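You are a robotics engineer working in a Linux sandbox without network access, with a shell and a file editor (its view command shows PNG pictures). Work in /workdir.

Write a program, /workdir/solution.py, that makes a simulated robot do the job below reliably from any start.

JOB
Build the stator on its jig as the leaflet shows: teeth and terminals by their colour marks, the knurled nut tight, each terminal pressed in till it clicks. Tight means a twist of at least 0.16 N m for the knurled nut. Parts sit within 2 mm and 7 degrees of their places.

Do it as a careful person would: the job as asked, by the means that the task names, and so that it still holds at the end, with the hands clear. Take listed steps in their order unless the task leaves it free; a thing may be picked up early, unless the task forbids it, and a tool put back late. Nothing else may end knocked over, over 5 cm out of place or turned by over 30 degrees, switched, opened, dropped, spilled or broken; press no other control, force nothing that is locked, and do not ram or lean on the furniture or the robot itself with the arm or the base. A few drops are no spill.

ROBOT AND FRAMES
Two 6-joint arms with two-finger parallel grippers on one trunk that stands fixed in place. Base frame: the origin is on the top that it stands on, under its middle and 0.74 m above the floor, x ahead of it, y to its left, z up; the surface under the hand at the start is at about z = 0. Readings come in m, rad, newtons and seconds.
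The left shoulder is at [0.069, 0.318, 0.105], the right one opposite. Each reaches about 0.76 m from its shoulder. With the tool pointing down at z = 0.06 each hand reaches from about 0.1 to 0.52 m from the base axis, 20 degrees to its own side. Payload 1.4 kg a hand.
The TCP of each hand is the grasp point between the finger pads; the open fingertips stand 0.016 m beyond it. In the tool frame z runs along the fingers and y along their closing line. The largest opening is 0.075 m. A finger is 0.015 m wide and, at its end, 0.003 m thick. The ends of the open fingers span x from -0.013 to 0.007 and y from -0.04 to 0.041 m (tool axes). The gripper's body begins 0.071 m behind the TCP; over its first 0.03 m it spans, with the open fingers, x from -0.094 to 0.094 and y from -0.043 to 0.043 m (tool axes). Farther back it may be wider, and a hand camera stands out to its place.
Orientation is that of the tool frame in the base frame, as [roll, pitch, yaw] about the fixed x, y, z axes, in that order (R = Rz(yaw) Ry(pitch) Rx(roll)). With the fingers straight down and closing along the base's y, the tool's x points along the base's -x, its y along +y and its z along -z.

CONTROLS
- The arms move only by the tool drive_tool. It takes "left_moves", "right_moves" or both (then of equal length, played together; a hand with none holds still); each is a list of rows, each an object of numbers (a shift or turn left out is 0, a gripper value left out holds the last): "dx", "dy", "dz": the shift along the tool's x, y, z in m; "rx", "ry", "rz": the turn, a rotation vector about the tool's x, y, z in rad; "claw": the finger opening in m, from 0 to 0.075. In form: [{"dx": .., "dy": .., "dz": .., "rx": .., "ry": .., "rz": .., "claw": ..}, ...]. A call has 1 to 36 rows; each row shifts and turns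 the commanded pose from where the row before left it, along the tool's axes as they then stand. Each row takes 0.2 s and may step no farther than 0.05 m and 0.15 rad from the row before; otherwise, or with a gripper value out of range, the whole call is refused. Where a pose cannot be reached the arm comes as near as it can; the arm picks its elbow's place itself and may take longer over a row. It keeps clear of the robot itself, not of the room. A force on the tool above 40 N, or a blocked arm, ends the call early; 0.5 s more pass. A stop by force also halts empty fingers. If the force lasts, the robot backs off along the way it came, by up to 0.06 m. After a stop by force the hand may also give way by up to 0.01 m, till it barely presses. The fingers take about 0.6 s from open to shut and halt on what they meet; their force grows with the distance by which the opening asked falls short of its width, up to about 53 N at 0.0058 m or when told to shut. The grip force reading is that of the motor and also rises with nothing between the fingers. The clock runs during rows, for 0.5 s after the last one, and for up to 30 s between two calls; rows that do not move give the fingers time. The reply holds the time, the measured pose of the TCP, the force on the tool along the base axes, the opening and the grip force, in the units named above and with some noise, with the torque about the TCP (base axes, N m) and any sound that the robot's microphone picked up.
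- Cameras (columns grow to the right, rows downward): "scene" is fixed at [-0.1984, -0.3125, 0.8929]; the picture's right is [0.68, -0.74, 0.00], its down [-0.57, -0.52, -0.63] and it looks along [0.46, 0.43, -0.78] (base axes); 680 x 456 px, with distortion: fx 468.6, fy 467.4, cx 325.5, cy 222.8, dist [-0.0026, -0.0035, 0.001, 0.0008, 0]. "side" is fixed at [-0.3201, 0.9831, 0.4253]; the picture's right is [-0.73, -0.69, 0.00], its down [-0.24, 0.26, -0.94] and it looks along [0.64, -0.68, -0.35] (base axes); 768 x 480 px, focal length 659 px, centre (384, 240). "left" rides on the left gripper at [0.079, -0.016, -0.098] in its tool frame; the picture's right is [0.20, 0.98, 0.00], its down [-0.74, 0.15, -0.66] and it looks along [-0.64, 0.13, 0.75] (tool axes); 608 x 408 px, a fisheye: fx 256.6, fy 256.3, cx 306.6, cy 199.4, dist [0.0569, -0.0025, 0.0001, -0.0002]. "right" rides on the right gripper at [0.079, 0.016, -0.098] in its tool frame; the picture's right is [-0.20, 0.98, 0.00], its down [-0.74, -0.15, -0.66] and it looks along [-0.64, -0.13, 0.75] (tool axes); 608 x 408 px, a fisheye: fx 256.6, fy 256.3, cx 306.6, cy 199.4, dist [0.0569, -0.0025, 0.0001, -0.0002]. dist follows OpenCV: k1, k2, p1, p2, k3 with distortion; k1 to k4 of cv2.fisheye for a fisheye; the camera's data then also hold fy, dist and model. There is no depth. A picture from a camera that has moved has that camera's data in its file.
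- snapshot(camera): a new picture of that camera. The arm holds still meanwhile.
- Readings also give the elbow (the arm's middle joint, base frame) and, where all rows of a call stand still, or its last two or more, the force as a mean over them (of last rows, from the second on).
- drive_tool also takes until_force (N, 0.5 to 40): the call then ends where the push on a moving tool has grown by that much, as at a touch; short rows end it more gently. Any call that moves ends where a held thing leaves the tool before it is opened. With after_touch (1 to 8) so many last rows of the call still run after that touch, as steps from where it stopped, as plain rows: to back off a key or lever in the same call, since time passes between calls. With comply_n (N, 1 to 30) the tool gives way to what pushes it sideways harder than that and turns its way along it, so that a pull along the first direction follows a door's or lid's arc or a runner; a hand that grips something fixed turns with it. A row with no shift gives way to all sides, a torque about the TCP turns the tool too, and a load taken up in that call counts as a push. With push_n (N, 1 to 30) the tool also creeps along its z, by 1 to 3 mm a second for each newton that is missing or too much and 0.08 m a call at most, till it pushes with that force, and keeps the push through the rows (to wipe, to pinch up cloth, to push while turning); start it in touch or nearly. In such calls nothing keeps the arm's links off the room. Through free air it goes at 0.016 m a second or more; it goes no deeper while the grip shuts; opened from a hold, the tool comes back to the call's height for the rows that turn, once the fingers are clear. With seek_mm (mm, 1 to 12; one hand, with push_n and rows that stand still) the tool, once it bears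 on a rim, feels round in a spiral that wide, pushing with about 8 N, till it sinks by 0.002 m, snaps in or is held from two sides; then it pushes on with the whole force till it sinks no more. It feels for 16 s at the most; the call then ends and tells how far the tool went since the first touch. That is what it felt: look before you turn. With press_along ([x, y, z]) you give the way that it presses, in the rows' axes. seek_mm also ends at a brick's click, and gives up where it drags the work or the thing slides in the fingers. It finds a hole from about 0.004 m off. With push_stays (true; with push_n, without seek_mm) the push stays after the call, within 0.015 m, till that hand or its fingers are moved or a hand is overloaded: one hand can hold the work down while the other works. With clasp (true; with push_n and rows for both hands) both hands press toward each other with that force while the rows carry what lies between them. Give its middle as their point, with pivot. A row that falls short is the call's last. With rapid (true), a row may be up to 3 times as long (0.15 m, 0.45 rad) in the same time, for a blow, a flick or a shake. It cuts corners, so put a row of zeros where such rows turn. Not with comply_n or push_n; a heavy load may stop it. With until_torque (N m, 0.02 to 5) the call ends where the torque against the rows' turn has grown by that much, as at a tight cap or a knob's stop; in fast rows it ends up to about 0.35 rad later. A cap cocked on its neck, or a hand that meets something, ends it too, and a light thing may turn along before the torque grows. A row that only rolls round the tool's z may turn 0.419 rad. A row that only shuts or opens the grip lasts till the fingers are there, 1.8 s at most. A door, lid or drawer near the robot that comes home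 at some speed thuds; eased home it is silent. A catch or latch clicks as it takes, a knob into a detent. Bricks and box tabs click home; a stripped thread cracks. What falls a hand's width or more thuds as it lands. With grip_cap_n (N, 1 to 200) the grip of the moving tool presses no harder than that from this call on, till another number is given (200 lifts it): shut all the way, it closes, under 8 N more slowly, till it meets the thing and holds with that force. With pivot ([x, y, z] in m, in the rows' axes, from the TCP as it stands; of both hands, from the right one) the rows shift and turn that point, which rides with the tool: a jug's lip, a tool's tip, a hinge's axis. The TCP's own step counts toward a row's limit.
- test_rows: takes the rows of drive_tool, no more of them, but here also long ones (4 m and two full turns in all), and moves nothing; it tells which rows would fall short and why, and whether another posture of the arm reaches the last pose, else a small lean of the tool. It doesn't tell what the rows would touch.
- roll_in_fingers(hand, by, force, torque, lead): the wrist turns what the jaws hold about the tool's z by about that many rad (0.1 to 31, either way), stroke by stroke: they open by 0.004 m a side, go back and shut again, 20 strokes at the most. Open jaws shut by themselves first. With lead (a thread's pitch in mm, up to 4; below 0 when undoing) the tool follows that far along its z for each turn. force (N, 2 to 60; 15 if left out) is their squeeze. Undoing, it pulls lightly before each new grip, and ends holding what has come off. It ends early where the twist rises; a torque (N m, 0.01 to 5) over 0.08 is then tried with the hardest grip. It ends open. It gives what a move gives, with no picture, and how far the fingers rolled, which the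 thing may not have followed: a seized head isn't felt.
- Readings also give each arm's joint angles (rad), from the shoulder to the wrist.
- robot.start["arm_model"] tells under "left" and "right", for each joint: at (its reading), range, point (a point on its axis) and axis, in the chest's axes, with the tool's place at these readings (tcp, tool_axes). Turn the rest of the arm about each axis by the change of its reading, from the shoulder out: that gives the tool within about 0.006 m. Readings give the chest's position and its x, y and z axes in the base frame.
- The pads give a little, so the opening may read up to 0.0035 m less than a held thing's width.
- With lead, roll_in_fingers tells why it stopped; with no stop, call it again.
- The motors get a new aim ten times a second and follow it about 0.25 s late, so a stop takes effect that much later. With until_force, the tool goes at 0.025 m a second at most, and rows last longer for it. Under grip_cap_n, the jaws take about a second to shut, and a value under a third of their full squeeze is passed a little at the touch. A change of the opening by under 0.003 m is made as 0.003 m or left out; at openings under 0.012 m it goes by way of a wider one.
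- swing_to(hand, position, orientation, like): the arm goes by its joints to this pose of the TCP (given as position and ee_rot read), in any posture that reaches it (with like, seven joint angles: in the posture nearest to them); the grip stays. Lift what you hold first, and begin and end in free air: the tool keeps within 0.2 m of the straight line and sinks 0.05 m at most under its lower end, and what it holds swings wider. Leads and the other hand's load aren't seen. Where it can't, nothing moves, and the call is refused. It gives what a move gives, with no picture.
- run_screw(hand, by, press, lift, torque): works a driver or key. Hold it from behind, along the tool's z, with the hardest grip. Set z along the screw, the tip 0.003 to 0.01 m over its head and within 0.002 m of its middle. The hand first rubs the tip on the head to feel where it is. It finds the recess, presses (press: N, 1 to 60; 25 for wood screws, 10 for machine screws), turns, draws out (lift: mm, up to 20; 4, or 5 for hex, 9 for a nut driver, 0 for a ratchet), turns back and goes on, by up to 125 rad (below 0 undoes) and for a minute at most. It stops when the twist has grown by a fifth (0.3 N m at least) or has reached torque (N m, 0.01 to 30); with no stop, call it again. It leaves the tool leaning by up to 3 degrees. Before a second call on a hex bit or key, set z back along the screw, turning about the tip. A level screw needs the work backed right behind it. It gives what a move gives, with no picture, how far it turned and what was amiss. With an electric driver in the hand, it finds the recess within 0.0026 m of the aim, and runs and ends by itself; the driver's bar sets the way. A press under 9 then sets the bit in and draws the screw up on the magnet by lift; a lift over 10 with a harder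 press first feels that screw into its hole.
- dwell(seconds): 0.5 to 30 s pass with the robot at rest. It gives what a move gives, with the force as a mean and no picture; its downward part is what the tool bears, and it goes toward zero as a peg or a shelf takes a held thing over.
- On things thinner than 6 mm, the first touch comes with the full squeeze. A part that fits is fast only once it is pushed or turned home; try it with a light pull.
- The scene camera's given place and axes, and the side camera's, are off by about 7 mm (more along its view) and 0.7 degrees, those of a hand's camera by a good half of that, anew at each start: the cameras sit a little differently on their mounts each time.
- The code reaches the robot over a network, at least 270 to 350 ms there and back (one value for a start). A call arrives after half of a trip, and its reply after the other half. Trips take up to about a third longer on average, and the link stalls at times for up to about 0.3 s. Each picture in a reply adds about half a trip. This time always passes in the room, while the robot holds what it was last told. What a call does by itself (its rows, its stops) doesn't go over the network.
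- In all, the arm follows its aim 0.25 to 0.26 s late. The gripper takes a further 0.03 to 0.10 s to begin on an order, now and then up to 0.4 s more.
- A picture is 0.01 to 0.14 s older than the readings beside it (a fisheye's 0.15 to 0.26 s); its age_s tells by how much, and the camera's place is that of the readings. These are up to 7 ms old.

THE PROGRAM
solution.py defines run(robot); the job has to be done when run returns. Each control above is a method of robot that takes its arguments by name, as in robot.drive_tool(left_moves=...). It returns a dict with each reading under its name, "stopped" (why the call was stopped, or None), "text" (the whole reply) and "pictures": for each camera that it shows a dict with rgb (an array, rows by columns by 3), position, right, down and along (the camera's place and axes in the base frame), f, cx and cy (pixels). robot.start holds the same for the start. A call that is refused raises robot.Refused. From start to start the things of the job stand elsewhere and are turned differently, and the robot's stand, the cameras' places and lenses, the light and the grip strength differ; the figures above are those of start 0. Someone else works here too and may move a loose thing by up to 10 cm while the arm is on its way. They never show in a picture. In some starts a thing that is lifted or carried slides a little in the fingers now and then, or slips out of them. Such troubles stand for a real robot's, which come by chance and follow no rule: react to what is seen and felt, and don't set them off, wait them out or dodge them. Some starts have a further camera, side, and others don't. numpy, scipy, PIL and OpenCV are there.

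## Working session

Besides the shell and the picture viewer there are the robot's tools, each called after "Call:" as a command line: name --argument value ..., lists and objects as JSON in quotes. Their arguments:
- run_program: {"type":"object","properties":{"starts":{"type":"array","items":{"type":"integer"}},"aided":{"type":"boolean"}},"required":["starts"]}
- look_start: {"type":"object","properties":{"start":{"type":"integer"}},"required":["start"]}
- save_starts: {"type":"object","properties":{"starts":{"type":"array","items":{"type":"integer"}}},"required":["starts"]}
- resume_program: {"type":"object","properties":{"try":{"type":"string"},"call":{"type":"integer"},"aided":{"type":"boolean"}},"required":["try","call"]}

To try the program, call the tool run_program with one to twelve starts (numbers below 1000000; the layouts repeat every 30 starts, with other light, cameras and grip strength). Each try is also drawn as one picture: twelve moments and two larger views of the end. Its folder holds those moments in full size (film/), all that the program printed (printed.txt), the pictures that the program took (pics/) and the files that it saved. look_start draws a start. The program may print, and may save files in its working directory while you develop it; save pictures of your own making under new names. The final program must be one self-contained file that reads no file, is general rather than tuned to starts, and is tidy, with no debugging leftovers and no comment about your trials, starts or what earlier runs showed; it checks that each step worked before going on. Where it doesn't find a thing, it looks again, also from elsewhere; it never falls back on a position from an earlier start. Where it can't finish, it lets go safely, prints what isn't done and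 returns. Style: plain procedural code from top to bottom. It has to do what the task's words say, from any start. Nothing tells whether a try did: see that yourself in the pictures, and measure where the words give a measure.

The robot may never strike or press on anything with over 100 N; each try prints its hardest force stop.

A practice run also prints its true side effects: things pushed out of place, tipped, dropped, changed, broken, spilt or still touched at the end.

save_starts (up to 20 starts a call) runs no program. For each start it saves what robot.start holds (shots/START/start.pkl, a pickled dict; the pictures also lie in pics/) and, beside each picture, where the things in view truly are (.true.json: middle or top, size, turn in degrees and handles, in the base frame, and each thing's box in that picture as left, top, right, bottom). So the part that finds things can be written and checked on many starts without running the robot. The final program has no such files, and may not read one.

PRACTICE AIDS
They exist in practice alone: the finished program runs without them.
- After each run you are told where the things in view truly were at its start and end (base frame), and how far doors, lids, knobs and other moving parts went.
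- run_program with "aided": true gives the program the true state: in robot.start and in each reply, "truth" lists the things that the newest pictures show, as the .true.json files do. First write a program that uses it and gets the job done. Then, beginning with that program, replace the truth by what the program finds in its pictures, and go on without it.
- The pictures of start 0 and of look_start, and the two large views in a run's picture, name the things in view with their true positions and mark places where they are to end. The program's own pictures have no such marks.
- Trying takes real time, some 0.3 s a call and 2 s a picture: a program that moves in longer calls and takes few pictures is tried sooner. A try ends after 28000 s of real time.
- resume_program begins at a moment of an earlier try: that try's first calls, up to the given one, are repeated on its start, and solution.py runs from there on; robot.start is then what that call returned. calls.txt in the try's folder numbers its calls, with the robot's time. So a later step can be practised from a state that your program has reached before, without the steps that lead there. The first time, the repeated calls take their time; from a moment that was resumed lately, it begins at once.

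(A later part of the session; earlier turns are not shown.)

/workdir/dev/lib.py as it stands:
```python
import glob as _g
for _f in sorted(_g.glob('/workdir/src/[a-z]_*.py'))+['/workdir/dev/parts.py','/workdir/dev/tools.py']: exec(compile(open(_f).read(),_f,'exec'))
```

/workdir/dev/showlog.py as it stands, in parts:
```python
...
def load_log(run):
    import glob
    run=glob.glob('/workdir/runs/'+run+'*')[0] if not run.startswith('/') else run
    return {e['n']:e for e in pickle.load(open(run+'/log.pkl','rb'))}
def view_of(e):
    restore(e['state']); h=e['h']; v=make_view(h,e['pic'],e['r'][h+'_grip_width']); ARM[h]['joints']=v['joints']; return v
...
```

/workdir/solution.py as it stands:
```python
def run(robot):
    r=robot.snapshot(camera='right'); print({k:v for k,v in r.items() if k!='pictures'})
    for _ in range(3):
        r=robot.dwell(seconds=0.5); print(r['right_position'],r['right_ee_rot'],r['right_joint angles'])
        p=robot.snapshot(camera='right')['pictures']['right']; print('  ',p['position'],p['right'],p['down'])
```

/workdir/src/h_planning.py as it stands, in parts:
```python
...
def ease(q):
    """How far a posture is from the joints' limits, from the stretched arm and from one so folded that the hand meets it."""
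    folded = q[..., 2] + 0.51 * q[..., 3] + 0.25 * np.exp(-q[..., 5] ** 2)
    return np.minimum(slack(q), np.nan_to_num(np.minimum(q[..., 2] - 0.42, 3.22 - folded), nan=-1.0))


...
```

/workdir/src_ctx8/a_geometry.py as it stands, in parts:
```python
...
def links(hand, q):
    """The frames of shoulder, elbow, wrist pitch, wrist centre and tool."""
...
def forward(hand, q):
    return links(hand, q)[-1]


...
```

```bash
cd /workdir; sed -n '187,196p' runs/034_start36/debug.txt | cut -c1-330; echo; sed -n '684,727p' runs/034_start38/debug.txt | cut -c1-330; echo;  sed -n '122,160p' runs/034_start40/debug.txt | cut -c1-330
```

```text
[222] PLAN right yellow tooth [0.069 0.173 0.032] up 7 1.2  FINAL
[223]   call drive_tool right {} t 406.0 F [0.3, -6.3, -2.1] w 0.025 {'right hand out of reach, approached as far as the arm can': 'row 27 (row 27: the arm would meet the other arm; short by 0.004 m and 0.017 rad)'}
[223]    travel right 2.0 (30.1 1.8 -16.8 | 1.1 1.4 11.2) [  1.   1.  12. -14.  -2.  -3.]
[225]   call drive_tool right {} t 408.2 F [-0.1, -3.5, -0.5] w 0.025 {'right hand out of reach, approached as far as the arm can': 'row 1 (row 1: the arm would meet the other arm; short by 0.009 m and 0.052 rad)'}
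[225]    travel right 2.0 (30.2 2.2 -20.2 | 1.0 1.6 11.1) [  1.   1.  12. -14.  -2.  -3.]
[227]   call drive_tool right {} t 410.5 F [-1.2, -8.5, -3.4] w 0.025 {'right hand out of reach, approached as far as the arm can': 'row 1 (row 1: the arm would meet the other arm; short by 0.01 m and 0.052 rad)'}
[227]    travel right 2.0 (31.1 2.1 -22.1 | 1.0 1.6 11.1) [  1.   1.  12. -14.  -2.  -3.]
[227] MISHAP the right hand doesn't get to its place
[228]   call drive_tool right {} t 411.7 F [-0.2, -9.9, -3.7] w 0.025 {'right hand out of reach, approached as far as the arm can': 'row 1 (row 1: the arm would meet the other arm; short by 0.006 m and 0.0 rad)'}
[228] PLAN right yellow tooth [ 0.279 -0.676  0.03 ] up 1 1.3  FINAL

[768] inspect blue terminal 0.829 0.973 (-0.2 -0.1 0.1 | -0.0 0.1 -0.0) 
[768] PLAN left blue terminal [ 0.142 -0.297  0.007] lying 38 4.8 (0.1 1.7 0.1 | 8.7 0.0 -5.0) [0.284 0.51  0.006]
[769]    travel right 0.3 (3.3 -2.0 -3.5 | -0.1 -0.1 -0.5) [ -2.   1.   2.  -6.  -7. -11.]
[770]   call drive_tool left {} t 1468.3 F [1.4, -1.4, 0.0] w 0.049 {'stopped': 'stopped in row 26 (left hand): the arm was blocked (arm near the other arm); the commanded pose is now the measured one', 'left hand out of reach, approached as far as the arm can': 'row 26 (row 26: the arm would meet the other arm; short by 0.033 m
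[770]    travel left 1.0 (-12.7 5.1 -49.1 | -1.8 0.8 -0.9) [ -9. -27.  16.   5.  -9.  -8.]
[772]   call drive_tool left {} t 1470.4 F [1.1, -5.1, 1.2] w 0.049 {'left hand out of reach, approached as far as the arm can': 'row 1 (row 1: the arm would meet the other arm; short by 0.004 m and 0.0 rad)'}
[772]    travel left 1.0 (-4.0 -1.2 -26.1 | -1.1 1.1 -0.6) [ -9. -27.  16.   5.  -9.  -8.]
[773]   call drive_tool left {} t 1471.7 F [0.7, 1.0, -0.1] w 0.049 {'left hand out of reach, approached as far as the arm can': 'row 1 (row 1: the arm would meet the other arm; short by 0.026 m and 0.017 rad)'}
[773]    travel left 1.0 (-4.1 -0.8 -26.0 | -1.2 1.1 -0.7) [ -9. -27.  16.   5.  -9.  -8.]
[773] MISHAP the left hand doesn't get to its place
[774]   call drive_tool left {} t 1472.7 F [0.1, -0.3, -0.5] w 0.049 {'left hand out of reach, approached as far as the arm can': 'row 1 (row 1: the arm would meet the other arm; short by 0.007 m and 0.0 rad)'}
[774] PLAN left blue terminal [ 0.142 -0.297  0.007] lying 38 6.0 (0.1 1.7 0.1 | 8.7 0.0 -5.0) [0.284 0.51  0.006]
[775]   call drive_tool left {} t 1476.7 F [0.4, 1.6, -0.2] w 0.049 {'left hand out of reach, approached as far as the arm can': 'row 1 (row 1: the arm would meet the other arm; short by 0.028 m and 0.017 rad)'}
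[775]    travel left 1.0 (-4.2 -0.9 -26.0 | -1.2 1.1 -0.7) [ -9. -27.  16.   5.  -9.  -8.]
[776]   call drive_tool left {} t 1478.1 F [-0.1, 1.7, 0.5] w 0.049 {'left hand out of reach, approached as far as the arm can': 'row 1 (row 1: the arm would meet the other arm; short by 0.026 m and 0.017 rad)'}
[776]    travel left 1.0 (-4.2 -0.9 -26.0 | -1.2 1.1 -0.7) [ -9. -27.  16.   5.  -9.  -8.]
[777]   call drive_tool left {} t 1479.4 F [0.4, -0.1, 0.1] w 0.049 {'left hand out of reach, approached as far as the arm can': 'row 1 (row 1: the arm would meet the other arm; short by 0.027 m and 0.017 rad)'}
[777]    travel left 1.0 (-4.2 -0.9 -26.0 | -1.2 1.1 -0.7) [ -9. -27.  16.   5.  -9.  -8.]
[777] MISHAP the left hand doesn't get to its place
[778]   call drive_tool left {} t 1480.4 F [0.6, 1.0, 0.2] w 0.049 {'left hand out of reach, approached as far as the arm can': 'row 1 (row 1: the arm would meet the other arm; short by 0.006 m and 0.0 rad)'}
[778] PLAN left blue terminal [ 0.142 -0.297  0.007] lying 37 7.2 (0.1 1.7 0.1 | 8.7 0.0 -5.0) [0.296 0.46  0.006]
[779]   call drive_tool left {} t 1485.8 F [0.3, 2.3, -0.1] w 0.043 {'left hand out of reach, approached as far as the arm can': 'row 1 (row 1: the arm would meet the other arm; short by 0.02 m and 0.052 rad)'}
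[779]    travel left 1.0 (0.4 -1.1 -27.6 | -0.3 -8.9 0.6) [ -9. -27.  16.   5.  -9.  -8.]
[780]   call drive_tool left {} t 1487.2 F [-0.5, 3.3, -0.4] w 0.043 {'left hand out of reach, approached as far as the arm can': 'row 1 (row 1: the arm would meet the other arm; short by 0.011 m and 0.035 rad)'}
[780]    travel left 1.0 (-0.5 -1.4 -17.1 | -0.7 -7.7 0.5) [ -9. -27.  16.   5.  -9.  -8.]
[781]   call drive_tool left {} t 1488.5 F [0.0, 1.9, 0.6] w 0.043 {'left hand out of reach, approached as far as the arm can': 'row 1 (row 1: the arm would meet the other arm; short by 0.017 m and 0.052 rad)'}
[781]    travel left 1.0 (-0.6 -1.6 -17.2 | -0.7 -7.7 0.5) [ -9. -27.  16.   5.  -9.  -8.]
[781] MISHAP the left hand doesn't get to its place
[782]   call drive_tool left {} t 1489.5 F [-0.5, 2.4, -0.3] w 0.043 {'left hand out of reach, approached as far as the arm can': 'row 1 (row 1: the arm would meet the other arm; short by 0.004 m and 0.0 rad)'}
[782] PLAN right blue terminal [ 0.142 -0.297  0.007] lying 5 7.7 (-0.6 -2.8 0.4 | -15.0 0.0 -26.0) [ 0.326 -0.41   0.006]
[783]   call drive_tool left {} t 1494.5 F [0.6, -2.5, 0.7] w 0.043 {'left hand out of reach, approached as far as the arm can': 'row 1 (row 1: the arm would meet the other arm; short by 0.011 m and 0.0 rad)'}
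[783]    travel left 0.3 (654.9 -443.8 -58.3 | 70.7 -5.6 107.7) [ -9. -27.  16.   5.  -9.  -8.]
[784]    travel left 0.2 (-3.7 0.1 2.4 | -0.2 0.6 -0.0) [-7. -3.  1.  6. -5. -6.]
[785]    travel right 0.2 (2.0 -2.0 0.6 | 0.1 0.8 -0.1) [ -5.  11.   2.  -7.   5. -19.]
[786] inspect blue terminal 0.742 0.966 (0.1 1.1 1.5 | -0.3 0.0 -0.0) 
[787]    home [-0.6  1.2  0.3]
[788]    home [-0.7  1.  -0.6]
[789] down 0.0 [-0.0005  0.0004  0.0065] [-0.3, -0.4, 7.5]
[791] inspect blue terminal 0.642 0.961 (0.4 -0.1 0.3 | -0.4 0.1 0.0) 
[791] grip off (-1.6 -3.6 7.1 | 0.3 0.6 -0.0)
[792] shut 0.009 0.012 50.9
[793]   call drive_tool right {} t 1515.3 F [0.5, -0.5, 0.7] w 0.0 {'stopped': 'stopped in row 1 (right hand): the held thing left the tool; the commanded pose is now the measured one', 'stopped in row 1 (right hand)': 'the held thing left the tool; the commanded pose is now the measured one'}
[793] MISHAP the blue terminal has slipped out of the fingers
[796]    travel right 0.2 (0.6 -1.3 -1.8 | 0.3 -0.1 0.6) [-4.  2. -3. -1.  8.  2.]

[154] load 0 [0.51 0.51] [0.61 0.61] (-0.0 0.1 0.1 | 0.2 -0.0 -0.4)
[155]    home [ 0.3 -1.3  0.7]
[156] down 0.0 [ 0.0007 -0.0007  0.0026] [-0.7, -0.2, 1.7]
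[161] inspect red tooth 0.398 0.7 (0.9 -2.7 -1.0 | -2.4 -0.9 -1.7) T[0.135,0.547,0.011]-121/90
[161] PLAN left red tooth [0.132 0.549 0.014] lying 58 2.6  [0.13 0.55 0.  ]
[162]    travel left 1.0 (0.2 -1.1 -0.1 | 0.2 0.1 -0.2) [-4.  4.  1. -1. -5. -3.]
[163] inspect red tooth 0.493 0.977 (-0.9 2.8 1.7 | 1.4 0.7 0.8) T[0.135,0.547,0.011]-121/90
[164]    home [ 0.4  1.1 -0.6]
[165]   call drive_tool left {} t 314.4 F [-0.5, 0.4, 0.0] w 0.037 {'left hand out of reach, approached as far as the arm can': "row 2 (row 2: the arm would meet the robot's body; short by 0.007 m and 0.0 rad)"}
[165]    home [-0.1  0.5 10.5]
[166]   call drive_tool left {} t 315.5 F [0.6, 0.2, 0.9] w 0.037 {'left hand out of reach, approached as far as the arm can': "row 1 (row 1: the arm would meet the robot's body; short by 0.004 m and 0.0 rad)"}
[166]    home [-0.1  0.5 10.5]
[167]   call drive_tool left {} t 316.6 F [0.6, -0.7, -0.3] w 0.037 {'left hand out of reach, approached as far as the arm can': "row 1 (row 1: the arm would meet the robot's body; short by 0.003 m and 0.0 rad)"}
[167]    home [-0.1  0.5 10.5]
[168] inspect red tooth 0.504 0.981 (0.3 0.2 0.4 | -0.1 -0.0 0.5) T[0.135,0.547,0.011]-121/90
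[168] grip off (7.5 0.2 7.4 | 0.3 -0.1 -0.2)
[169] shut 0.0 0.025 42.7
[170] MISHAP the fingers missed the red tooth
[173]    travel left 0.1 (0.2 0.4 -0.5 | -0.3 -0.0 -0.3) [ 0.  1.  1.  3. -1.  2.]
[174] rivals [0.68 0.37 0.68 0.14 0.22 0.36 0.55 0.19 0.11] [0.64 0.64 0.64 0.09 0.15 0.64 0.48 0.3  0.16]
[174] inspect red tooth 0.684 0.643 (2.3 0.5 -0.5 | 0.2 -1.6 -0.1) T[0.135,0.547,0.011]-121/90
[175]    travel left 1.0 (-1.1 0.8 -1.2 | 0.0 -0.2 -0.0) [-1. -4. -0.  8.  2.  1.]
[176] rivals [0.45 0.25 0.46 0.14 0.21 0.2  0.38 0.18 0.12] [0.59 0.67 0.6  0.44 0.2  0.55 0.52 0.13 0.44]
[176] inspect red tooth 0.458 0.598 (-2.3 -1.0 -0.4 | -0.2 1.4 -0.0) T[0.135,0.547,0.011]-121/90
[176] PLAN left red tooth [0.13  0.549 0.013] lying 59 3.5  [0.13 0.55 0.  ]
[177]   call drive_tool left {} t 339.7 F [0.3, -0.1, 1.4] w 0.037 {'left hand out of reach, approached as far as the arm can': "row 16 (row 16: the arm would meet the robot's body; short by 0.015 m and 0.0 rad)"}
[177]    travel left 1.0 (-11.4 1.5 -8.2 | -0.0 -0.4 0.1) [-1. -4. -0.  8.  2.  1.]
[179]   call drive_tool left {} t 341.8 F [0.4, -0.9, 1.2] w 0.037 {'left hand out of reach, approached as far as the arm can': "row 1 (row 1: the arm would meet the robot's body; short by 0.009 m and 0.017 rad)"}
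[179]    travel left 1.0 (-11.6 1.6 -7.8 | 0.1 -0.5 0.1) [-1. -4. -0.  8.  2.  1.]
[181]   call drive_tool left {} t 343.9 F [0.6, -0.7, 0.8] w 0.037 {'left hand out of reach, approached as far as the arm can': "row 1 (row 1: the arm would meet the robot's body; short by 0.01 m and 0.017 rad)"}
[181]    travel left 1.0 (-11.7 1.2 -7.3 | 0.0 -0.5 0.1) [-1. -4. -0.  8.  2.  1.]
[181] MISHAP the left hand doesn't get to its place
[182] PLAN left red tooth [0.13  0.549 0.013] lying 55 3.8  [0.16  0.55  0.009]
[184]    travel left 1.0 (-0.1 -0.1 1.1 | -0.0 -0.2 0.1) [ 0. -4.  6. -6. -2. -4.]
[185] inspect red tooth 0.49 0.962 (-0.3 -0.8 -0.9 | -0.6 -0.8 -0.1) T[0.135,0.547,0.011]-121/90
[186]    home [0.1 0.1 1. ]
[187]    home [0.1 0.1 0.9]
[188] inspect red tooth 0.519 0.963 (-0.2 1.0 -0.0 | 0.7 0.6 -1.4) T[0.135,0.547,0.011]-121/90
[188] grip off (0.4 0.3 0.5 | -1.5 0.9 -0.7)
```

```bash
cd /workdir; cat > t67.py <<'EOF'
exec(open('dev/showlog.py').read())
import re
for run,n in (('034_start40',168),):
    e=load_log(run)[n]; v=view_of(e); h=e['h']; q=v['joints']; print(q, ease(q))
    for F in links(h,q): print(F[:3,3])
    print(forward(h,q))
EOF
python3 t67.py; grep -h "would meet\|out of reach" runs/03[0-4]*/debug.txt | sed -E 's/.*\(row [0-9]+: ([^;]*);.*/\1/' | cut -c1-80 | sort | uniq -c; grep -H "robot's body" runs/0*/debug.txt | cut -c1-60 | awk -F: '{print $1}' | uniq -c; head -c 600 runs/034_start40/calls.txt
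```

```text
[-1.4069 -0.5259  2.6431  0.3368  1.3449 -0.3156] 0.17879273825138675
[0.0633 0.3197 0.105 ]
[0.0416 0.189  0.3333]
[0.0809 0.4263 0.2573]
[0.0885 0.4726 0.2001]
[0.124  0.5401 0.046 ]
[[-0.4111 -0.8528  0.3219  0.124 ]
 [-0.6319  0.5212  0.5737  0.5401]
 [-0.657   0.0324 -0.7532  0.046 ]
 [ 0.      0.      0.      1.    ]]
     17 the arm would meet the other arm
     12 the arm would meet the robot's body
      4 runs/013_start1/debug.txt
      2 runs/024_start2/debug.txt
      6 runs/034_start31/debug.txt
      6 runs/034_start40/debug.txt
1 2.2 s drive_tool
2 4.4 s drive_tool
3 5.5 s swing_to
4 8.2 s drive_tool
5 9.2 s swing_to
6 12.3 s drive_tool
7 12.6 s snapshot
8 15.4 s drive_tool
9 16.0 s snapshot
10 18.7 s drive_tool
11 19.1 s snapshot
12 21.8 s drive_tool
13 22.1 s snapshot
14 24.4 s drive_tool
15 24.8 s snapshot
16 27.3 s drive_tool
17 27.7 s snapshot
18 30.1 s drive_tool
19 30.5 s snapshot
20 33.0 s drive_tool
21 33.3 s snapshot
22 35.2 s drive_tool
23 37.0 s drive_tool
24 37.4 s snapshot
25 40.2 s drive_tool
26 40.6 s snapshot
27 43.3 s drive_tool
28 43.6 s snapshot
29 46.4 s drive_tool
30 46.7 s snapshot
31 49.1 s dr
```

View /workdir/start0/pics/000_side.png

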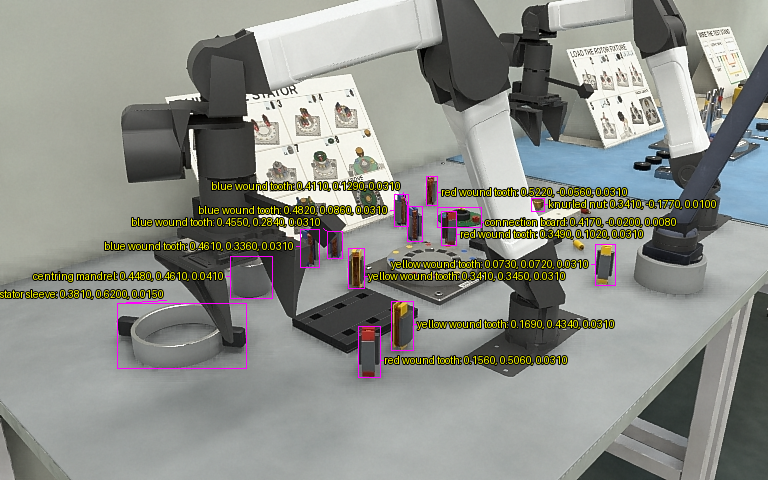

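```bash
cd /workdir && ls && wc -l src/* && cat build.sh final.sh && ls dev runs | head -150
```

```text
__pycache__
build.sh
data
dev
final.sh
mont.py
mt.py
pics
runs
shots
sl.py
solution.py
src
src_ctx6
src_ctx7
src_ctx8
start0
t1.py
t10.py
t11.py
t12.py
t13.py
t14.py
t15.py
t16.py
t17.py
t18.py
t19.py
t2.py
t20.py
t21.py
t22.py
t23.py
t24.py
t25.py
t26.py
t27.py
t28.py
t29.py
t3.py
t30.py
t31.py
t32.py
t33.py
t34.py
t35.py
t36.py
t37.py
t4.py
t40.py
t41.py
t42.py
t43.py
t44.py
t45.py
t46.py
t47.py
t48.py
t49.py
t5.py
t50.py
t51.py
t52.py
t53.py
t54.py
t55.py
t56.py
t57.py
t58.py
t59.py
t6.py
t60.py
t61.py
t62.py
t63.py
t64.py
t65.py
t66.py
t67.py
t7.py
t8.py
t9.py
v
zt.py
   124 src/a_geometry.py
   122 src/b_models.py
   188 src/c_vision.py
   139 src/d_calibration.py
   305 src/e_finding.py
   302 src/f_motion.py
    80 src/g_survey.py
   174 src/h_planning.py
   186 src/i_handling.py
   182 src/j_building.py
   156 src/k_nut.py
   143 src/l_job.py
  2101 total
#!/bin/bash
cd /workdir; cat src/[a-y]_*.py "$@" > solution.py; python3 -m py_compile solution.py && wc -l solution.py
#!/bin/bash
cd /workdir; cat src/[a-y]_*.py | grep -vE '^\s*(dbg\(|checkpoint\(|SPY\.|TRACE|if .*: dbg\()|# dev$' > solution.py; python3 -m py_compile solution.py && wc -l solution.py; grep -nE 'dbg|SPY|TRACE|checkpoint|truth' solution.py; python3 -m pyflakes solution.py 2>/dev/null
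dev:
base.py
cam.py
collect.py
data.py
dots.py
e1.py
e10.py
e11.py
e12.py
e13.py
e14.py
e15.py
e16.py
e17.py
e2.py
e3.py
e4.py
e5.py
e6.py
e7.py
e8.py
e9.py
edit.py
fake.py
fit.py
k.py
lib.py
main.py
parts.py
resume.json
showlog.py
spy.py
tools.py

runs:
002_start1
004_start0
005_start2
006_start0
007_start0
008_start1
008_start3
008_start4
008_start6
009_start0
009_start10
009_start12
009_start13
009_start14
009_start15
009_start16
009_start17
009_start19
009_start2
009_start7
009_start8
010_start0
010_start2
011_start0
012_start0
013_start0
013_start1
013_start2
013_start5
013_start9
014_start0
015_start2
016_start0
017_start0
018_start0
019_start0
020_start0
021_start0
022_start0
023_start2
024_start2
025_start2
026_start2
027_start2
028_start2
029_start2
030_start2
031_start2
032_start10
032_start3
032_start4
032_start6
032_start7
032_start8
033_start11
033_start18
033_start20
033_start21
033_start22
033_start23
033_start24
033_start25
033_start26
033_start27
033_start28
033_start29
034_start31
034_start36
034_start38
034_start40
036_start36
```

```bash
cd /workdir && cat src/a_geometry.py src/b_models.py src/c_vision.py
```

```text
import cv2
import numpy as np
from scipy.linalg import block_diag
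from scipy.optimize import least_squares
from scipy.spatial import ConvexHull
from scipy.spatial.transform import Rotation

inv, norm = np.linalg.inv, np.linalg.norm
MM = 0.001


# ---------------------------------------------------------------- poses (4 x 4, may be stacked)

def turn(axis, angle):
    c, s = np.cos(angle), np.sin(angle)
    T = np.zeros(np.shape(angle) + (4, 4)) + np.eye(4)
    i, j = (axis + 1) % 3, (axis + 2) % 3
    T[..., i, i], T[..., i, j], T[..., j, i], T[..., j, j] = c, -s, s, c
    return T


def rx(angle):
    return turn(0, angle)


def ry(angle):
    return turn(1, angle)


def rz(angle):
    return turn(2, angle)


def shift(x=0.0, y=0.0, z=0.0):
    p = np.stack(np.broadcast_arrays(x, y, z), -1)
    T = np.zeros(p.shape[:-1] + (4, 4)) + np.eye(4)
    T[..., :3, 3] = p
    return T


def twist(v):
    """The pose for a shift and a rotation vector."""
    T = shift(*v[:3])
    T[..., :3, :3] = Rotation.from_rotvec(np.array(v[3:6]).T).as_matrix()
    return T


def untwist(T):
    return np.concatenate([T[..., :3, 3], Rotation.from_matrix(T[..., :3, :3]).as_rotvec()], -1)


def apply(T, points):
    return points @ np.swapaxes(T[..., :3, :3], -1, -2) + (T[..., None, :3, 3] if T.ndim > 2 else T[:3, 3])


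def unit(v):
    return v / (norm(v, axis=-1, keepdims=True) + 1e-12)


def grid(*axes):
    return np.stack(np.meshgrid(*axes, indexing='ij'), -1).reshape(-1, len(axes))


def compose(A, B):
    """Every pose of A times every pose of B."""
    return (A.reshape(-1, 1, 4, 4) @ B.reshape(1, -1, 4, 4)).reshape(-1, 4, 4)


def around(count):
    return np.arange(count) * 2 * np.pi / count


DOWN = ry(np.pi)


# ---------------------------------------------------------------- the arms

SIDE = {'left': 1.0, 'right': -1.0}
LOW = np.array([-2.583, -1.536, 0.035, -1.536, 0.035, -2.059])
HIGH = np.array([3.019, 2.059, 3.054, 1.536, 3.107, 2.059])
WRIST_TO_TCP = shift(0.044, 0, 0.1662)


def foot(hand):
    return shift(0.06, 0.3 * SIDE[hand])


def links(hand, q):
    """The frames of shoulder, elbow, wrist pitch, wrist centre and tool."""
    s, q = SIDE[hand], np.moveaxis(q, -1, 0)
    shoulder = foot(hand) @ rz(-s * q[0]) @ shift(0.02, 0, 0.105) @ ry(q[1])
    elbow = shoulder @ shift(z=0.264) @ ry(q[2] - np.pi / 2)
    pitch = elbow @ shift(0.245, 0, 0.06) @ ry(q[3] - np.pi / 2)
    wrist = pitch @ shift(z=-0.074) @ rx(s * (q[4] - np.pi / 2))
    return shoulder, elbow, pitch, wrist, wrist @ rz(s * q[5]) @ DOWN @ WRIST_TO_TCP


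def forward(hand, q):
    return links(hand, q)[-1]


def inverse(hand, T):
    """The joint angles for a tool pose; NaN where it is too far."""
    s = SIDE[hand]
    wrist = inv(foot(hand) @ shift(z=0.105)) @ T @ inv(WRIST_TO_TCP)
    x, y, z = np.moveaxis(wrist[..., :3, 3], -1, 0)
    heading = np.arctan2(y, x)
    M = rz(-heading) @ wrist @ DOWN
    pitch = np.arctan2(M[..., 0, 2], M[..., 2, 2])
    r, z = np.hypot(x, y) - 0.02 + 0.074 * np.sin(pitch), z + 0.074 * np.cos(pitch)
    a, b, d = 0.264, np.hypot(0.245, 0.06), np.hypot(r, z)
    with np.errstate(invalid='ignore'):
        q2 = np.arctan2(r, z) - np.arccos((a * a + d * d - b * b) / (2 * a * d))
        q3 = np.arccos((d * d - a * a - b * b) / (2 * a * b)) + np.arctan2(0.06, 0.245)
    q5 = np.pi / 2 - s * np.arcsin(np.clip(M[..., 1, 2], -1, 1))
    q6 = s * np.arctan2(M[..., 1, 0], M[..., 1, 1])
    return np.stack([-s * heading, q2, q3, pitch + np.pi - q2 - q3, q5, q6], -1)


def slack(q):
    """How far the nearest joint is from its limit; below 0 out of reach."""
    return np.nan_to_num(np.minimum(q - LOW, HIGH - q).min(-1), nan=-1.0)


# ---------------------------------------------------------------- shapes of the things (in mm)

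RED, YELLOW, BLUE, COPPER, BRASS, GREEN, STEEL, DARK, METAL, PAPER, BACKGROUND = range(11)
COLOUR_NAMES = ('red', 'yellow', 'blue')
TINT = np.array([[170, 42, 38], [195, 155, 35], [38, 78, 165], [115, 58, 28], [135, 95, 35],
                 [30, 100, 52], [90, 90, 90], [42, 42, 42], [125, 125, 125], [220, 220, 220], [140, 140, 140]], float)


def box(x0, x1, half_y, z0, z1):
    return grid([x0, x1], [-half_y, half_y], [z0, z1])


def lathe(profile, x=0.0, y=0.0, sides=40):
    """The corners of a round body from (radius, height) pairs."""
    return np.array([[x + r * np.cos(a), y + r * np.sin(a), z] for r, z in profile for a in around(sides) + np.pi / sides])


def rod(radius, z0, z1, x=0.0, y=0.0, sides=32):
    return lathe([(radius, z0), (radius, z1)], x, y, sides)


def ring(profile, sides):
    corners = lathe(profile, sides=sides).reshape(len(profile), sides, 3)
    return [np.r_[corners[:, i - 1], corners[:, i]] for i in range(sides)]


def shape(solids, step=1.5 * MM):
    """Convex solids (corners, material) as planes, with sample points on their edges and faces."""
    planes, edges, owner, skin = [], [], [], []
    rng = np.random.default_rng(0)
    for index, (corners, material) in enumerate(solids):
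        hull = ConvexHull(np.array(corners, float) * MM)
        normals = hull.equations[:, :3]
        planes.append(np.unique(hull.equations.round(6), axis=0))
        for k, simplex in enumerate(hull.simplices):
            for j, other in enumerate(hull.neighbors[k]):
                if other > k and normals[k] @ normals[other] < 0.99999:
                    a, b = hull.points[np.delete(simplex, j)]
                    count = max(1, int(norm(b - a) / step + 0.5))
                    edges += [(a + (b - a) * (i + 0.5) / count, (b - a) / count, normals[k], normals[other]) for i in range(count)]
                    owner += [index] * count
            a, b, c = hull.points[simplex]
            count = int(norm(np.cross(b - a, c - a)) / 2 / (2.5 * step) ** 2 + rng.random())
            skin += [(*(w @ hull.points[simplex]), *normals[k], material) for w in rng.dirichlet([1, 1, 1], count)]
    most = max(map(len, planes))
    skin = np.array(skin)
    return dict(planes=np.array([np.resize(p, (most, 4)) for p in planes]), edges=np.array(edges), owner=np.array(owner),
                material=np.array([m for _, m in solids] + [BACKGROUND]), corners=[np.array(c, float) * MM for c, _ in solids],
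                skin=skin[:, :3], normals=skin[:, 3:6], paint=skin[:, 6].astype(int), patch=(2.5 * step) ** 2)


def first_hit(model, eye, rays):
    """Which solid each ray meets first (-1: none), and after how many ray lengths."""
    planes = model['planes']
    slope = (rays @ planes[..., :3].reshape(-1, 3).T).reshape(len(rays), *planes.shape[:2])
    t = -(planes[..., 3] + planes[..., :3] @ eye) / np.where(np.abs(slope) < 1e-12, 1e-12, slope)
    enter, leave = np.where(slope < 0, t, 0).max(2), np.where(slope >= 0, t, np.inf).min(2)
    enter = np.where(enter < leave, enter, np.inf)
    return np.where(np.isfinite(enter.min(1)), enter.argmin(1), -1), enter.min(1)



SIGHT_LINES = unit(grid(*[np.arange(-2, 3)] * 3)[np.abs(grid(*[np.arange(-2, 3)] * 3)).max(1) == 2])


def part(solids, step=1.5 * MM, count=260):
    """A shape with a few points on its outside, and how much of each shows along every line of sight."""
    model = shape(solids, step)
    planes, lifted = model['planes'], model['skin'] + 0.2 * MM * model['normals']
    bare = np.nonzero((np.einsum('spk,nk->nsp', planes[..., :3], lifted) + planes[..., 3]).max(2).min(1) > 0)[0]
    bare = np.random.default_rng(0).permutation(bare)
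    share = np.minimum(1, count / 3 / np.bincount(model['paint'][bare]).clip(1))[model['paint'][bare]]
    chosen = np.random.default_rng(1).random(len(bare)) < share
    bare, area = bare[chosen], model['patch'] / share[chosen]
    dots, normals = model['skin'][bare], model['normals'][bare]
    shows = []
    for line in SIGHT_LINES:
        alike = [model['material'][first_hit(model, line, dots + 1.2 * MM * aside - line)[0]] == model['paint'][bare]
                 for aside in np.linalg.svd(line[None])[2][[1, 2, 1, 2]] * [[1], [1], [-1], [-1]]]
        shows.append(area * np.maximum(normals @ line, 0) * (first_hit(model, line, dots - line)[1] > 0.9995) * np.mean(alike, 0) ** 3)
    corners = np.concatenate(model['corners'])
    extremes = corners[np.unique((corners @ SIGHT_LINES.T).argmax(0))]
    return dict(model, dots=dots, paint=model['paint'][bare], shows=np.array(shows, np.float32), hull=extremes,
                outer=np.r_[extremes, dots[::2]], middle=(corners.min(0) + corners.max(0)) / 2)


def tooth(colour):
    """A wound tooth, its foot at the origin and its back toward x."""
    back = [(np.sqrt(51.74 ** 2 - y * y) - 39, y, z) for y in np.linspace(-12.75, 12.75, 7) for z in (8.6, 48.2)]
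    coil = [(x, side * (1.7 + 4 * np.cos(a)), z + up * 4 * np.sin(a))
            for x in (-4.4, 4.45) for side in (1, -1) for z, up in ((52, 1), (5.3, -1)) for a in (0, 0.5, 1, 1.57)]
    return part([(box(-8.7, -6.4, 7.3, 8.6, 48.2), STEEL), (np.r_[back, grid([6.45], [-11.6, 11.6], [8.6, 48.2])], STEEL),
                 (box(-6.4, -4.4, 7.1, 0, 60.5), colour), (box(4.45, 6.45, 7.2, 0, 60.5), colour),
                 (box(0.75, 4.45, 7.2, 58.7, 60.5), colour), (coil, COPPER)])


def sleeve():
    handles = [np.r_[box(58 * s, 84 * s, 7, 8, 28), box(58 * s, 84 * s, 5, 6, 30), box(58 * s, 86 * s, 5, 8, 28)] for s in (1, -1)]
    return part([(c, METAL) for c in ring([(52.7, 0), (59, 0), (59, 29), (58, 30), (52.7, 30)], 36)] + [(c, DARK) for c in handles], 3 * MM)


def mandrel():
    return part([(lathe([(29.3, 0), (29.3, 50.5), (28.3, 51.5)]), STEEL),
                 (lathe([(11.4, 51.5), (11.4, 63.5), (10.4, 64.5)], sides=24), METAL), (rod(3.5, 64.5, 82, sides=12), METAL)], 2 * MM)


SOCKETS = {colour: rz(np.radians(angle)) @ shift(0.035) for colour, angle in ((RED, 180), (YELLOW, -60), (BLUE, 60))}


def board():
    sockets = [(rod(6.75, 2, 11.5, *T[:2, 3] / MM, 20), colour) for colour, T in SOCKETS.items()]
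    return part([(rod(46.7, 0, 2, sides=48), GREEN), (rod(18.1, 2, 15.3), DARK)] + sockets)


def nut():
    return part([(lathe([(13.4, 4.5), (14.6, 5.7), (14.6, 19.2), (13.4, 20.4)], sides=32), BRASS), (rod(11.2, 0, 4.5), STEEL)])


def terminal(colour):
    """A terminal, the tip of its long pin at the origin."""
    return part([(lathe([(5.85, 8), (5.85, 29), (4.85, 30)], sides=20), colour),
                 (lathe([(1.6, 0), (2.4, 0.8), (2.4, 8)], sides=12), BRASS), (rod(2.1, 30, 34.6, sides=12), BRASS)], 0.8 * MM)
# ---------------------------------------------------------------- pictures

LENS = {}
ERROR = {hand: np.zeros(17) for hand in SIDE}    # joint offsets, camera mount, shift and lean of the arm's foot
WHITE = {hand: np.ones(3, np.float32) for hand in SIDE}


def project(X):
    r = np.hypot(X[..., 0], X[..., 1]) + 1e-12
    angle = np.arctan2(r, X[..., 2])
    k, a2 = LENS['dist'], angle * angle
    scale = angle * (1 + a2 * (k[0] + a2 * (k[1] + a2 * (k[2] + a2 * k[3])))) / r
    return np.stack([LENS['f'] * X[..., 0] * scale + LENS['cx'], LENS['fy'] * X[..., 1] * scale + LENS['cy']], -1)


def unproject(uv):
    x, y = (uv[..., 0] - LENS['cx']) / LENS['f'], (uv[..., 1] - LENS['cy']) / LENS['fy']
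    k, bent = LENS['dist'], np.hypot(x, y) + 1e-12
    angle = bent
    for _ in range(8):
        a2 = angle * angle
        angle = bent / (1 + a2 * (k[0] + a2 * (k[1] + a2 * (k[2] + a2 * k[3]))))
    return np.stack([x / bent * np.sin(angle), y / bent * np.sin(angle), np.cos(angle)], -1)


def mount(hand, error=None):
    """The hand camera in the tool frame."""
    s = SIDE[hand]
    T = shift(0.0787, -0.0162 * s, -0.0979)
    axes = np.array([[0.2027 * s, 0.9792, 0], [-0.739, 0.153 * s, -0.656], [-0.6425, 0.133 * s, 0.7545]])
    T[:3, :3] = Rotation.from_matrix(axes.T).as_matrix()
    return T @ twist((ERROR[hand] if error is None else error)[6:12])


def foot_error(hand, error):
    return foot(hand) @ twist([*error[12:17], 0]) @ inv(foot(hand))


def tool_pose(hand, q, error=None):
    """Where the tool truly is at these joint readings."""
    error = ERROR[hand] if error is None else error
    return foot_error(hand, error) @ forward(hand, q + error[:6])


def joints_for(hand, T):
    """The joint readings at which the tool truly has this pose."""
    return inverse(hand, inv(foot_error(hand, ERROR[hand])) @ T) - ERROR[hand][:6]


def pixels(view, points):
    return project(apply(inv(view['camera']), points))


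def sample(image, uv, how=cv2.INTER_LINEAR):
    flat = np.resize(uv.reshape(-1, 2).astype(np.float32), (uv.size // 2048 + 1, 1024, 2))
    values = cv2.remap(image, flat, None, how, borderMode=cv2.BORDER_CONSTANT)
    return values.reshape(-1, *image.shape[2:])[:uv.size // 2].reshape(uv.shape[:-1] + image.shape[2:])


# ---------------------------------------------------------------- fitting a shape to the edges in pictures

def edge_channels():
    """For each pair of materials, the colour direction in which their border shows; zero where only brightness tells."""
    chroma = TINT - TINT.mean(1, keepdims=True)
    W = chroma[:, None] - chroma[None]
    off_copper = unit(np.cross([1, 1, 1], TINT[COPPER]))
    for a in (RED, YELLOW):
        for b in (COPPER, BRASS):
            W[a, b] = off_copper * np.sign(off_copper @ W[a, b])
            W[b, a] = -W[a, b]
    W[YELLOW, BRASS], W[BRASS, YELLOW] = TINT[YELLOW] - TINT[BRASS], TINT[BRASS] - TINT[YELLOW]
    W[DARK, METAL], W[DARK, BACKGROUND], W[METAL, DARK] = -1, -1, 1
    return unit(W)


CHANNEL = edge_channels()
PIXEL_STEP = 0.25


def outline(model, eye):
    """The visible borders of a shape: points, outward directions, lengths and the materials on both sides."""
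    points, along, left, right = model['edges'].transpose(1, 0, 2)
    rays = points - eye
    rim = ((rays * left).sum(1) < 0) != ((rays * right).sum(1) < 0)
    points, along, rays = points[rim], along[rim], rays[rim]
    out = np.cross(along, unit(rays))
    length = norm(out, axis=1)
    out = unit(out) * np.sign((out * (left + right)[rim]).sum(1))[:, None]
    nudge = out * norm(rays, axis=1)[:, None]
    inside, outside = first_hit(model, eye, rays - 0.0002 * nudge)[0], first_hit(model, eye, rays + 0.0016 * nudge)[0]
    inner, outer = model['material'][inside], model['material'][outside]
    keep = (inside == model['owner'][rim]) & (inner != outer)
    return points[keep], out[keep], length[keep], inner[keep], outer[keep]


def edge_profiles(model, pose, view, spread, pivot, others, slip=0.0):
    """Edge strength across each visible border, and how the border moves with a change of pose about the pivot."""
    to_camera = inv(view['camera']) @ pose
    points, out, length, inner, outer = outline(model, inv(to_camera)[:3, 3])
    X = apply(to_camera, points)
    uv = project(X)
    seen = sample(view['open'], uv) > 0.99
    for other, place in others:
        T = inv(place) @ view['camera']
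        seen[seen] = first_hit(other, T[:3, 3], (X[seen] + 0.5 * MM * out[seen] @ to_camera[:3, :3].T) @ T[:3, :3].T)[1] > 0.995
    if seen.sum() < 8:
        return None
    X, uv, out, length = X[seen], uv[seen], out[seen] @ to_camera[:3, :3].T, length[seen]
    across = unit(project(X + 1e-4 * out) - uv)
    pull = np.stack([((project(X + 1e-5 * e) - uv) * across).sum(1) / 1e-5 for e in np.eye(3)], 1)
    frame = inv(view['camera']) @ pivot
    pull, arm = pull @ frame[:3, :3], (X - frame[:3, 3]) @ frame[:3, :3]
    J = np.c_[pull, np.cross(arm, pull)]
    reach = np.ceil(np.clip(2.5 * norm(J * spread, axis=1).max(), 3, 40))
    offsets = np.arange(-reach - 1, reach + 1.01, PIXEL_STEP)
    colour = sample(view['image'], (uv + slip)[:, None] + offsets[:, None] * across[:, None], cv2.INTER_CUBIC)
    change, channel = colour[:, :-8] - colour[:, 8:], CHANNEL[inner[seen], outer[seen]]
    strength = np.where(channel.any(1)[:, None], np.maximum(np.einsum('nsk,nk->ns', change, channel), 0), np.abs(change.mean(2)))
    weight = np.minimum(length * LENS['f'] / norm(X, axis=1), 4.0)
    return dict(J=J, strength=strength, offsets=offsets[4:-4], weight=weight, uv=uv, across=across)


def edge_score(p, moves, blur, most):
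    """The edge strength under the borders, for each of several moves of them (in pixels, across each border)."""
    every = slice(None, None, 1 + len(p['J']) // most)
    soft = cv2.GaussianBlur(np.tanh(p['strength'][every] / 25).astype(np.float32), (25, 1), blur / PIXEL_STEP)
    index = np.clip((moves[0] @ moves[1][every].T - p['offsets'][0]) / PIXEL_STEP + 0.5, 0, soft.shape[1] - 1)
    return soft[np.arange(len(soft)), index.astype(int)] @ p['weight'][every] * every.step


def coarse_step(profiles, spread, room):
    """The change of pose that lays the borders on the strongest edges, by a narrowing random search."""
    rng = np.random.default_rng(0)
    best, size = np.zeros((1, 6)), 1.2
    for blur in (1.5, 1.0, 0.6, 0.4):
        tries = np.r_[best, best[rng.integers(len(best), size=500)] + size * rng.standard_normal((500, 6))]
        score = -0.004 * ((tries + room) ** 2).sum(1) * sum(p['weight'].sum() for p in profiles)
        score += sum(edge_score(p, (tries * spread, p['J']), blur, 500 // len(profiles)) for p in profiles)
        best, size = tries[np.argsort(-score)[:12]], size * 0.4
    return best[0] * spread


def best_slip(p):
    """The small shift in the picture that makes up for that camera's own error."""
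    tries = grid(*[np.arange(-2.5, 2.6, 0.5)] * 2)
    return tries[(edge_score(p, (tries, p['across']), 0.6, 200) - 0.004 * p['weight'].sum() * (tries ** 2).sum(1)).argmax()]


def nearest_edges(p, width):
    """For each border point, the offset of the best edge near it and the trust in that edge."""
    strength, rows = p['strength'], np.arange(len(p['J']))
    peak = (strength[:, 1:-1] >= strength[:, :-2]) & (strength[:, 1:-1] > strength[:, 2:])
    i = (strength[:, 1:-1] * peak * np.exp(-0.5 * (p['offsets'][1:-1] / width) ** 2)).argmax(1) + 1
    a, b, c = strength[rows, i - 1], strength[rows, i], strength[rows, i + 1]
    offset = p['offsets'][i] + PIXEL_STEP * np.clip(0.5 * (a - c) / np.minimum(a - 2 * b + c, -1e-6), -1, 1)
    return offset, np.clip((b * peak[rows, i - 1] - 4) / 16, 0, 1) / (1 + (offset / (0.6 * width)) ** 2)


def fit(model, pose, views, spread, pivot=None, others=(), search=2):
    """Fit a pose to the pictures. spread: how unsure it is along and about the pivot's axes.
    Gives the pose and the share of its borders that lie on an edge."""
    pivot = shift(*apply(pose, model['skin']).mean(0)) if pivot is None else pivot
    spread, total, slips = np.array(spread, float) + 1e-7, np.zeros(6), np.zeros((len(views), 2))
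    stiffness = 1e9 if len(views) == 1 else 2.0
    for stage in ['search'] * search + ['slip'] * (len(views) > 1) + [1.2, 0.8]:
        place = pivot @ twist(total) @ inv(pivot) @ pose
        unsure = spread * (0.4 if total.any() else 1.0) * (stage == 'search')
        profiles = [edge_profiles(model, place, v, unsure, pivot @ shift(*total[:3]), others, slip) for v, slip in zip(views, slips)]
        profiles, seen = [p for p in profiles if p], [i for i, p in enumerate(profiles) if p]
        if not profiles:
            return pose, 0.0
        if stage == 'search':
            total = total + coarse_step(profiles, unsure, total / spread)
        elif stage == 'slip':
            slips[seen] = [best_slip(p) for p in profiles]
        else:
            found = [nearest_edges(p, stage) for p in profiles]
            firm, now = np.r_[1 / spread ** 2, np.full(2 * len(seen), stiffness)], np.r_[total, slips[seen].ravel()]
            A = np.c_[np.concatenate([p['J'] for p in profiles]), block_diag(*[p['across'] for p in profiles])]
            offset, trust, weight = np.concatenate([(*f, p['weight']) for f, p in zip(found, profiles)], axis=1)
            step = np.zeros(len(now))
            for _ in range(3):
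                w = trust * weight / (1 + ((offset - A @ step) / stage) ** 2)
                step = np.linalg.solve(A.T @ (A * w[:, None]) + np.diag(firm), A.T @ (w * offset) - firm * now)
            total, slips[seen] = (now + step)[:6], (now + step)[6:].reshape(-1, 2)
    return pivot @ twist(total) @ inv(pivot) @ pose, trust @ weight / weight.sum()
```

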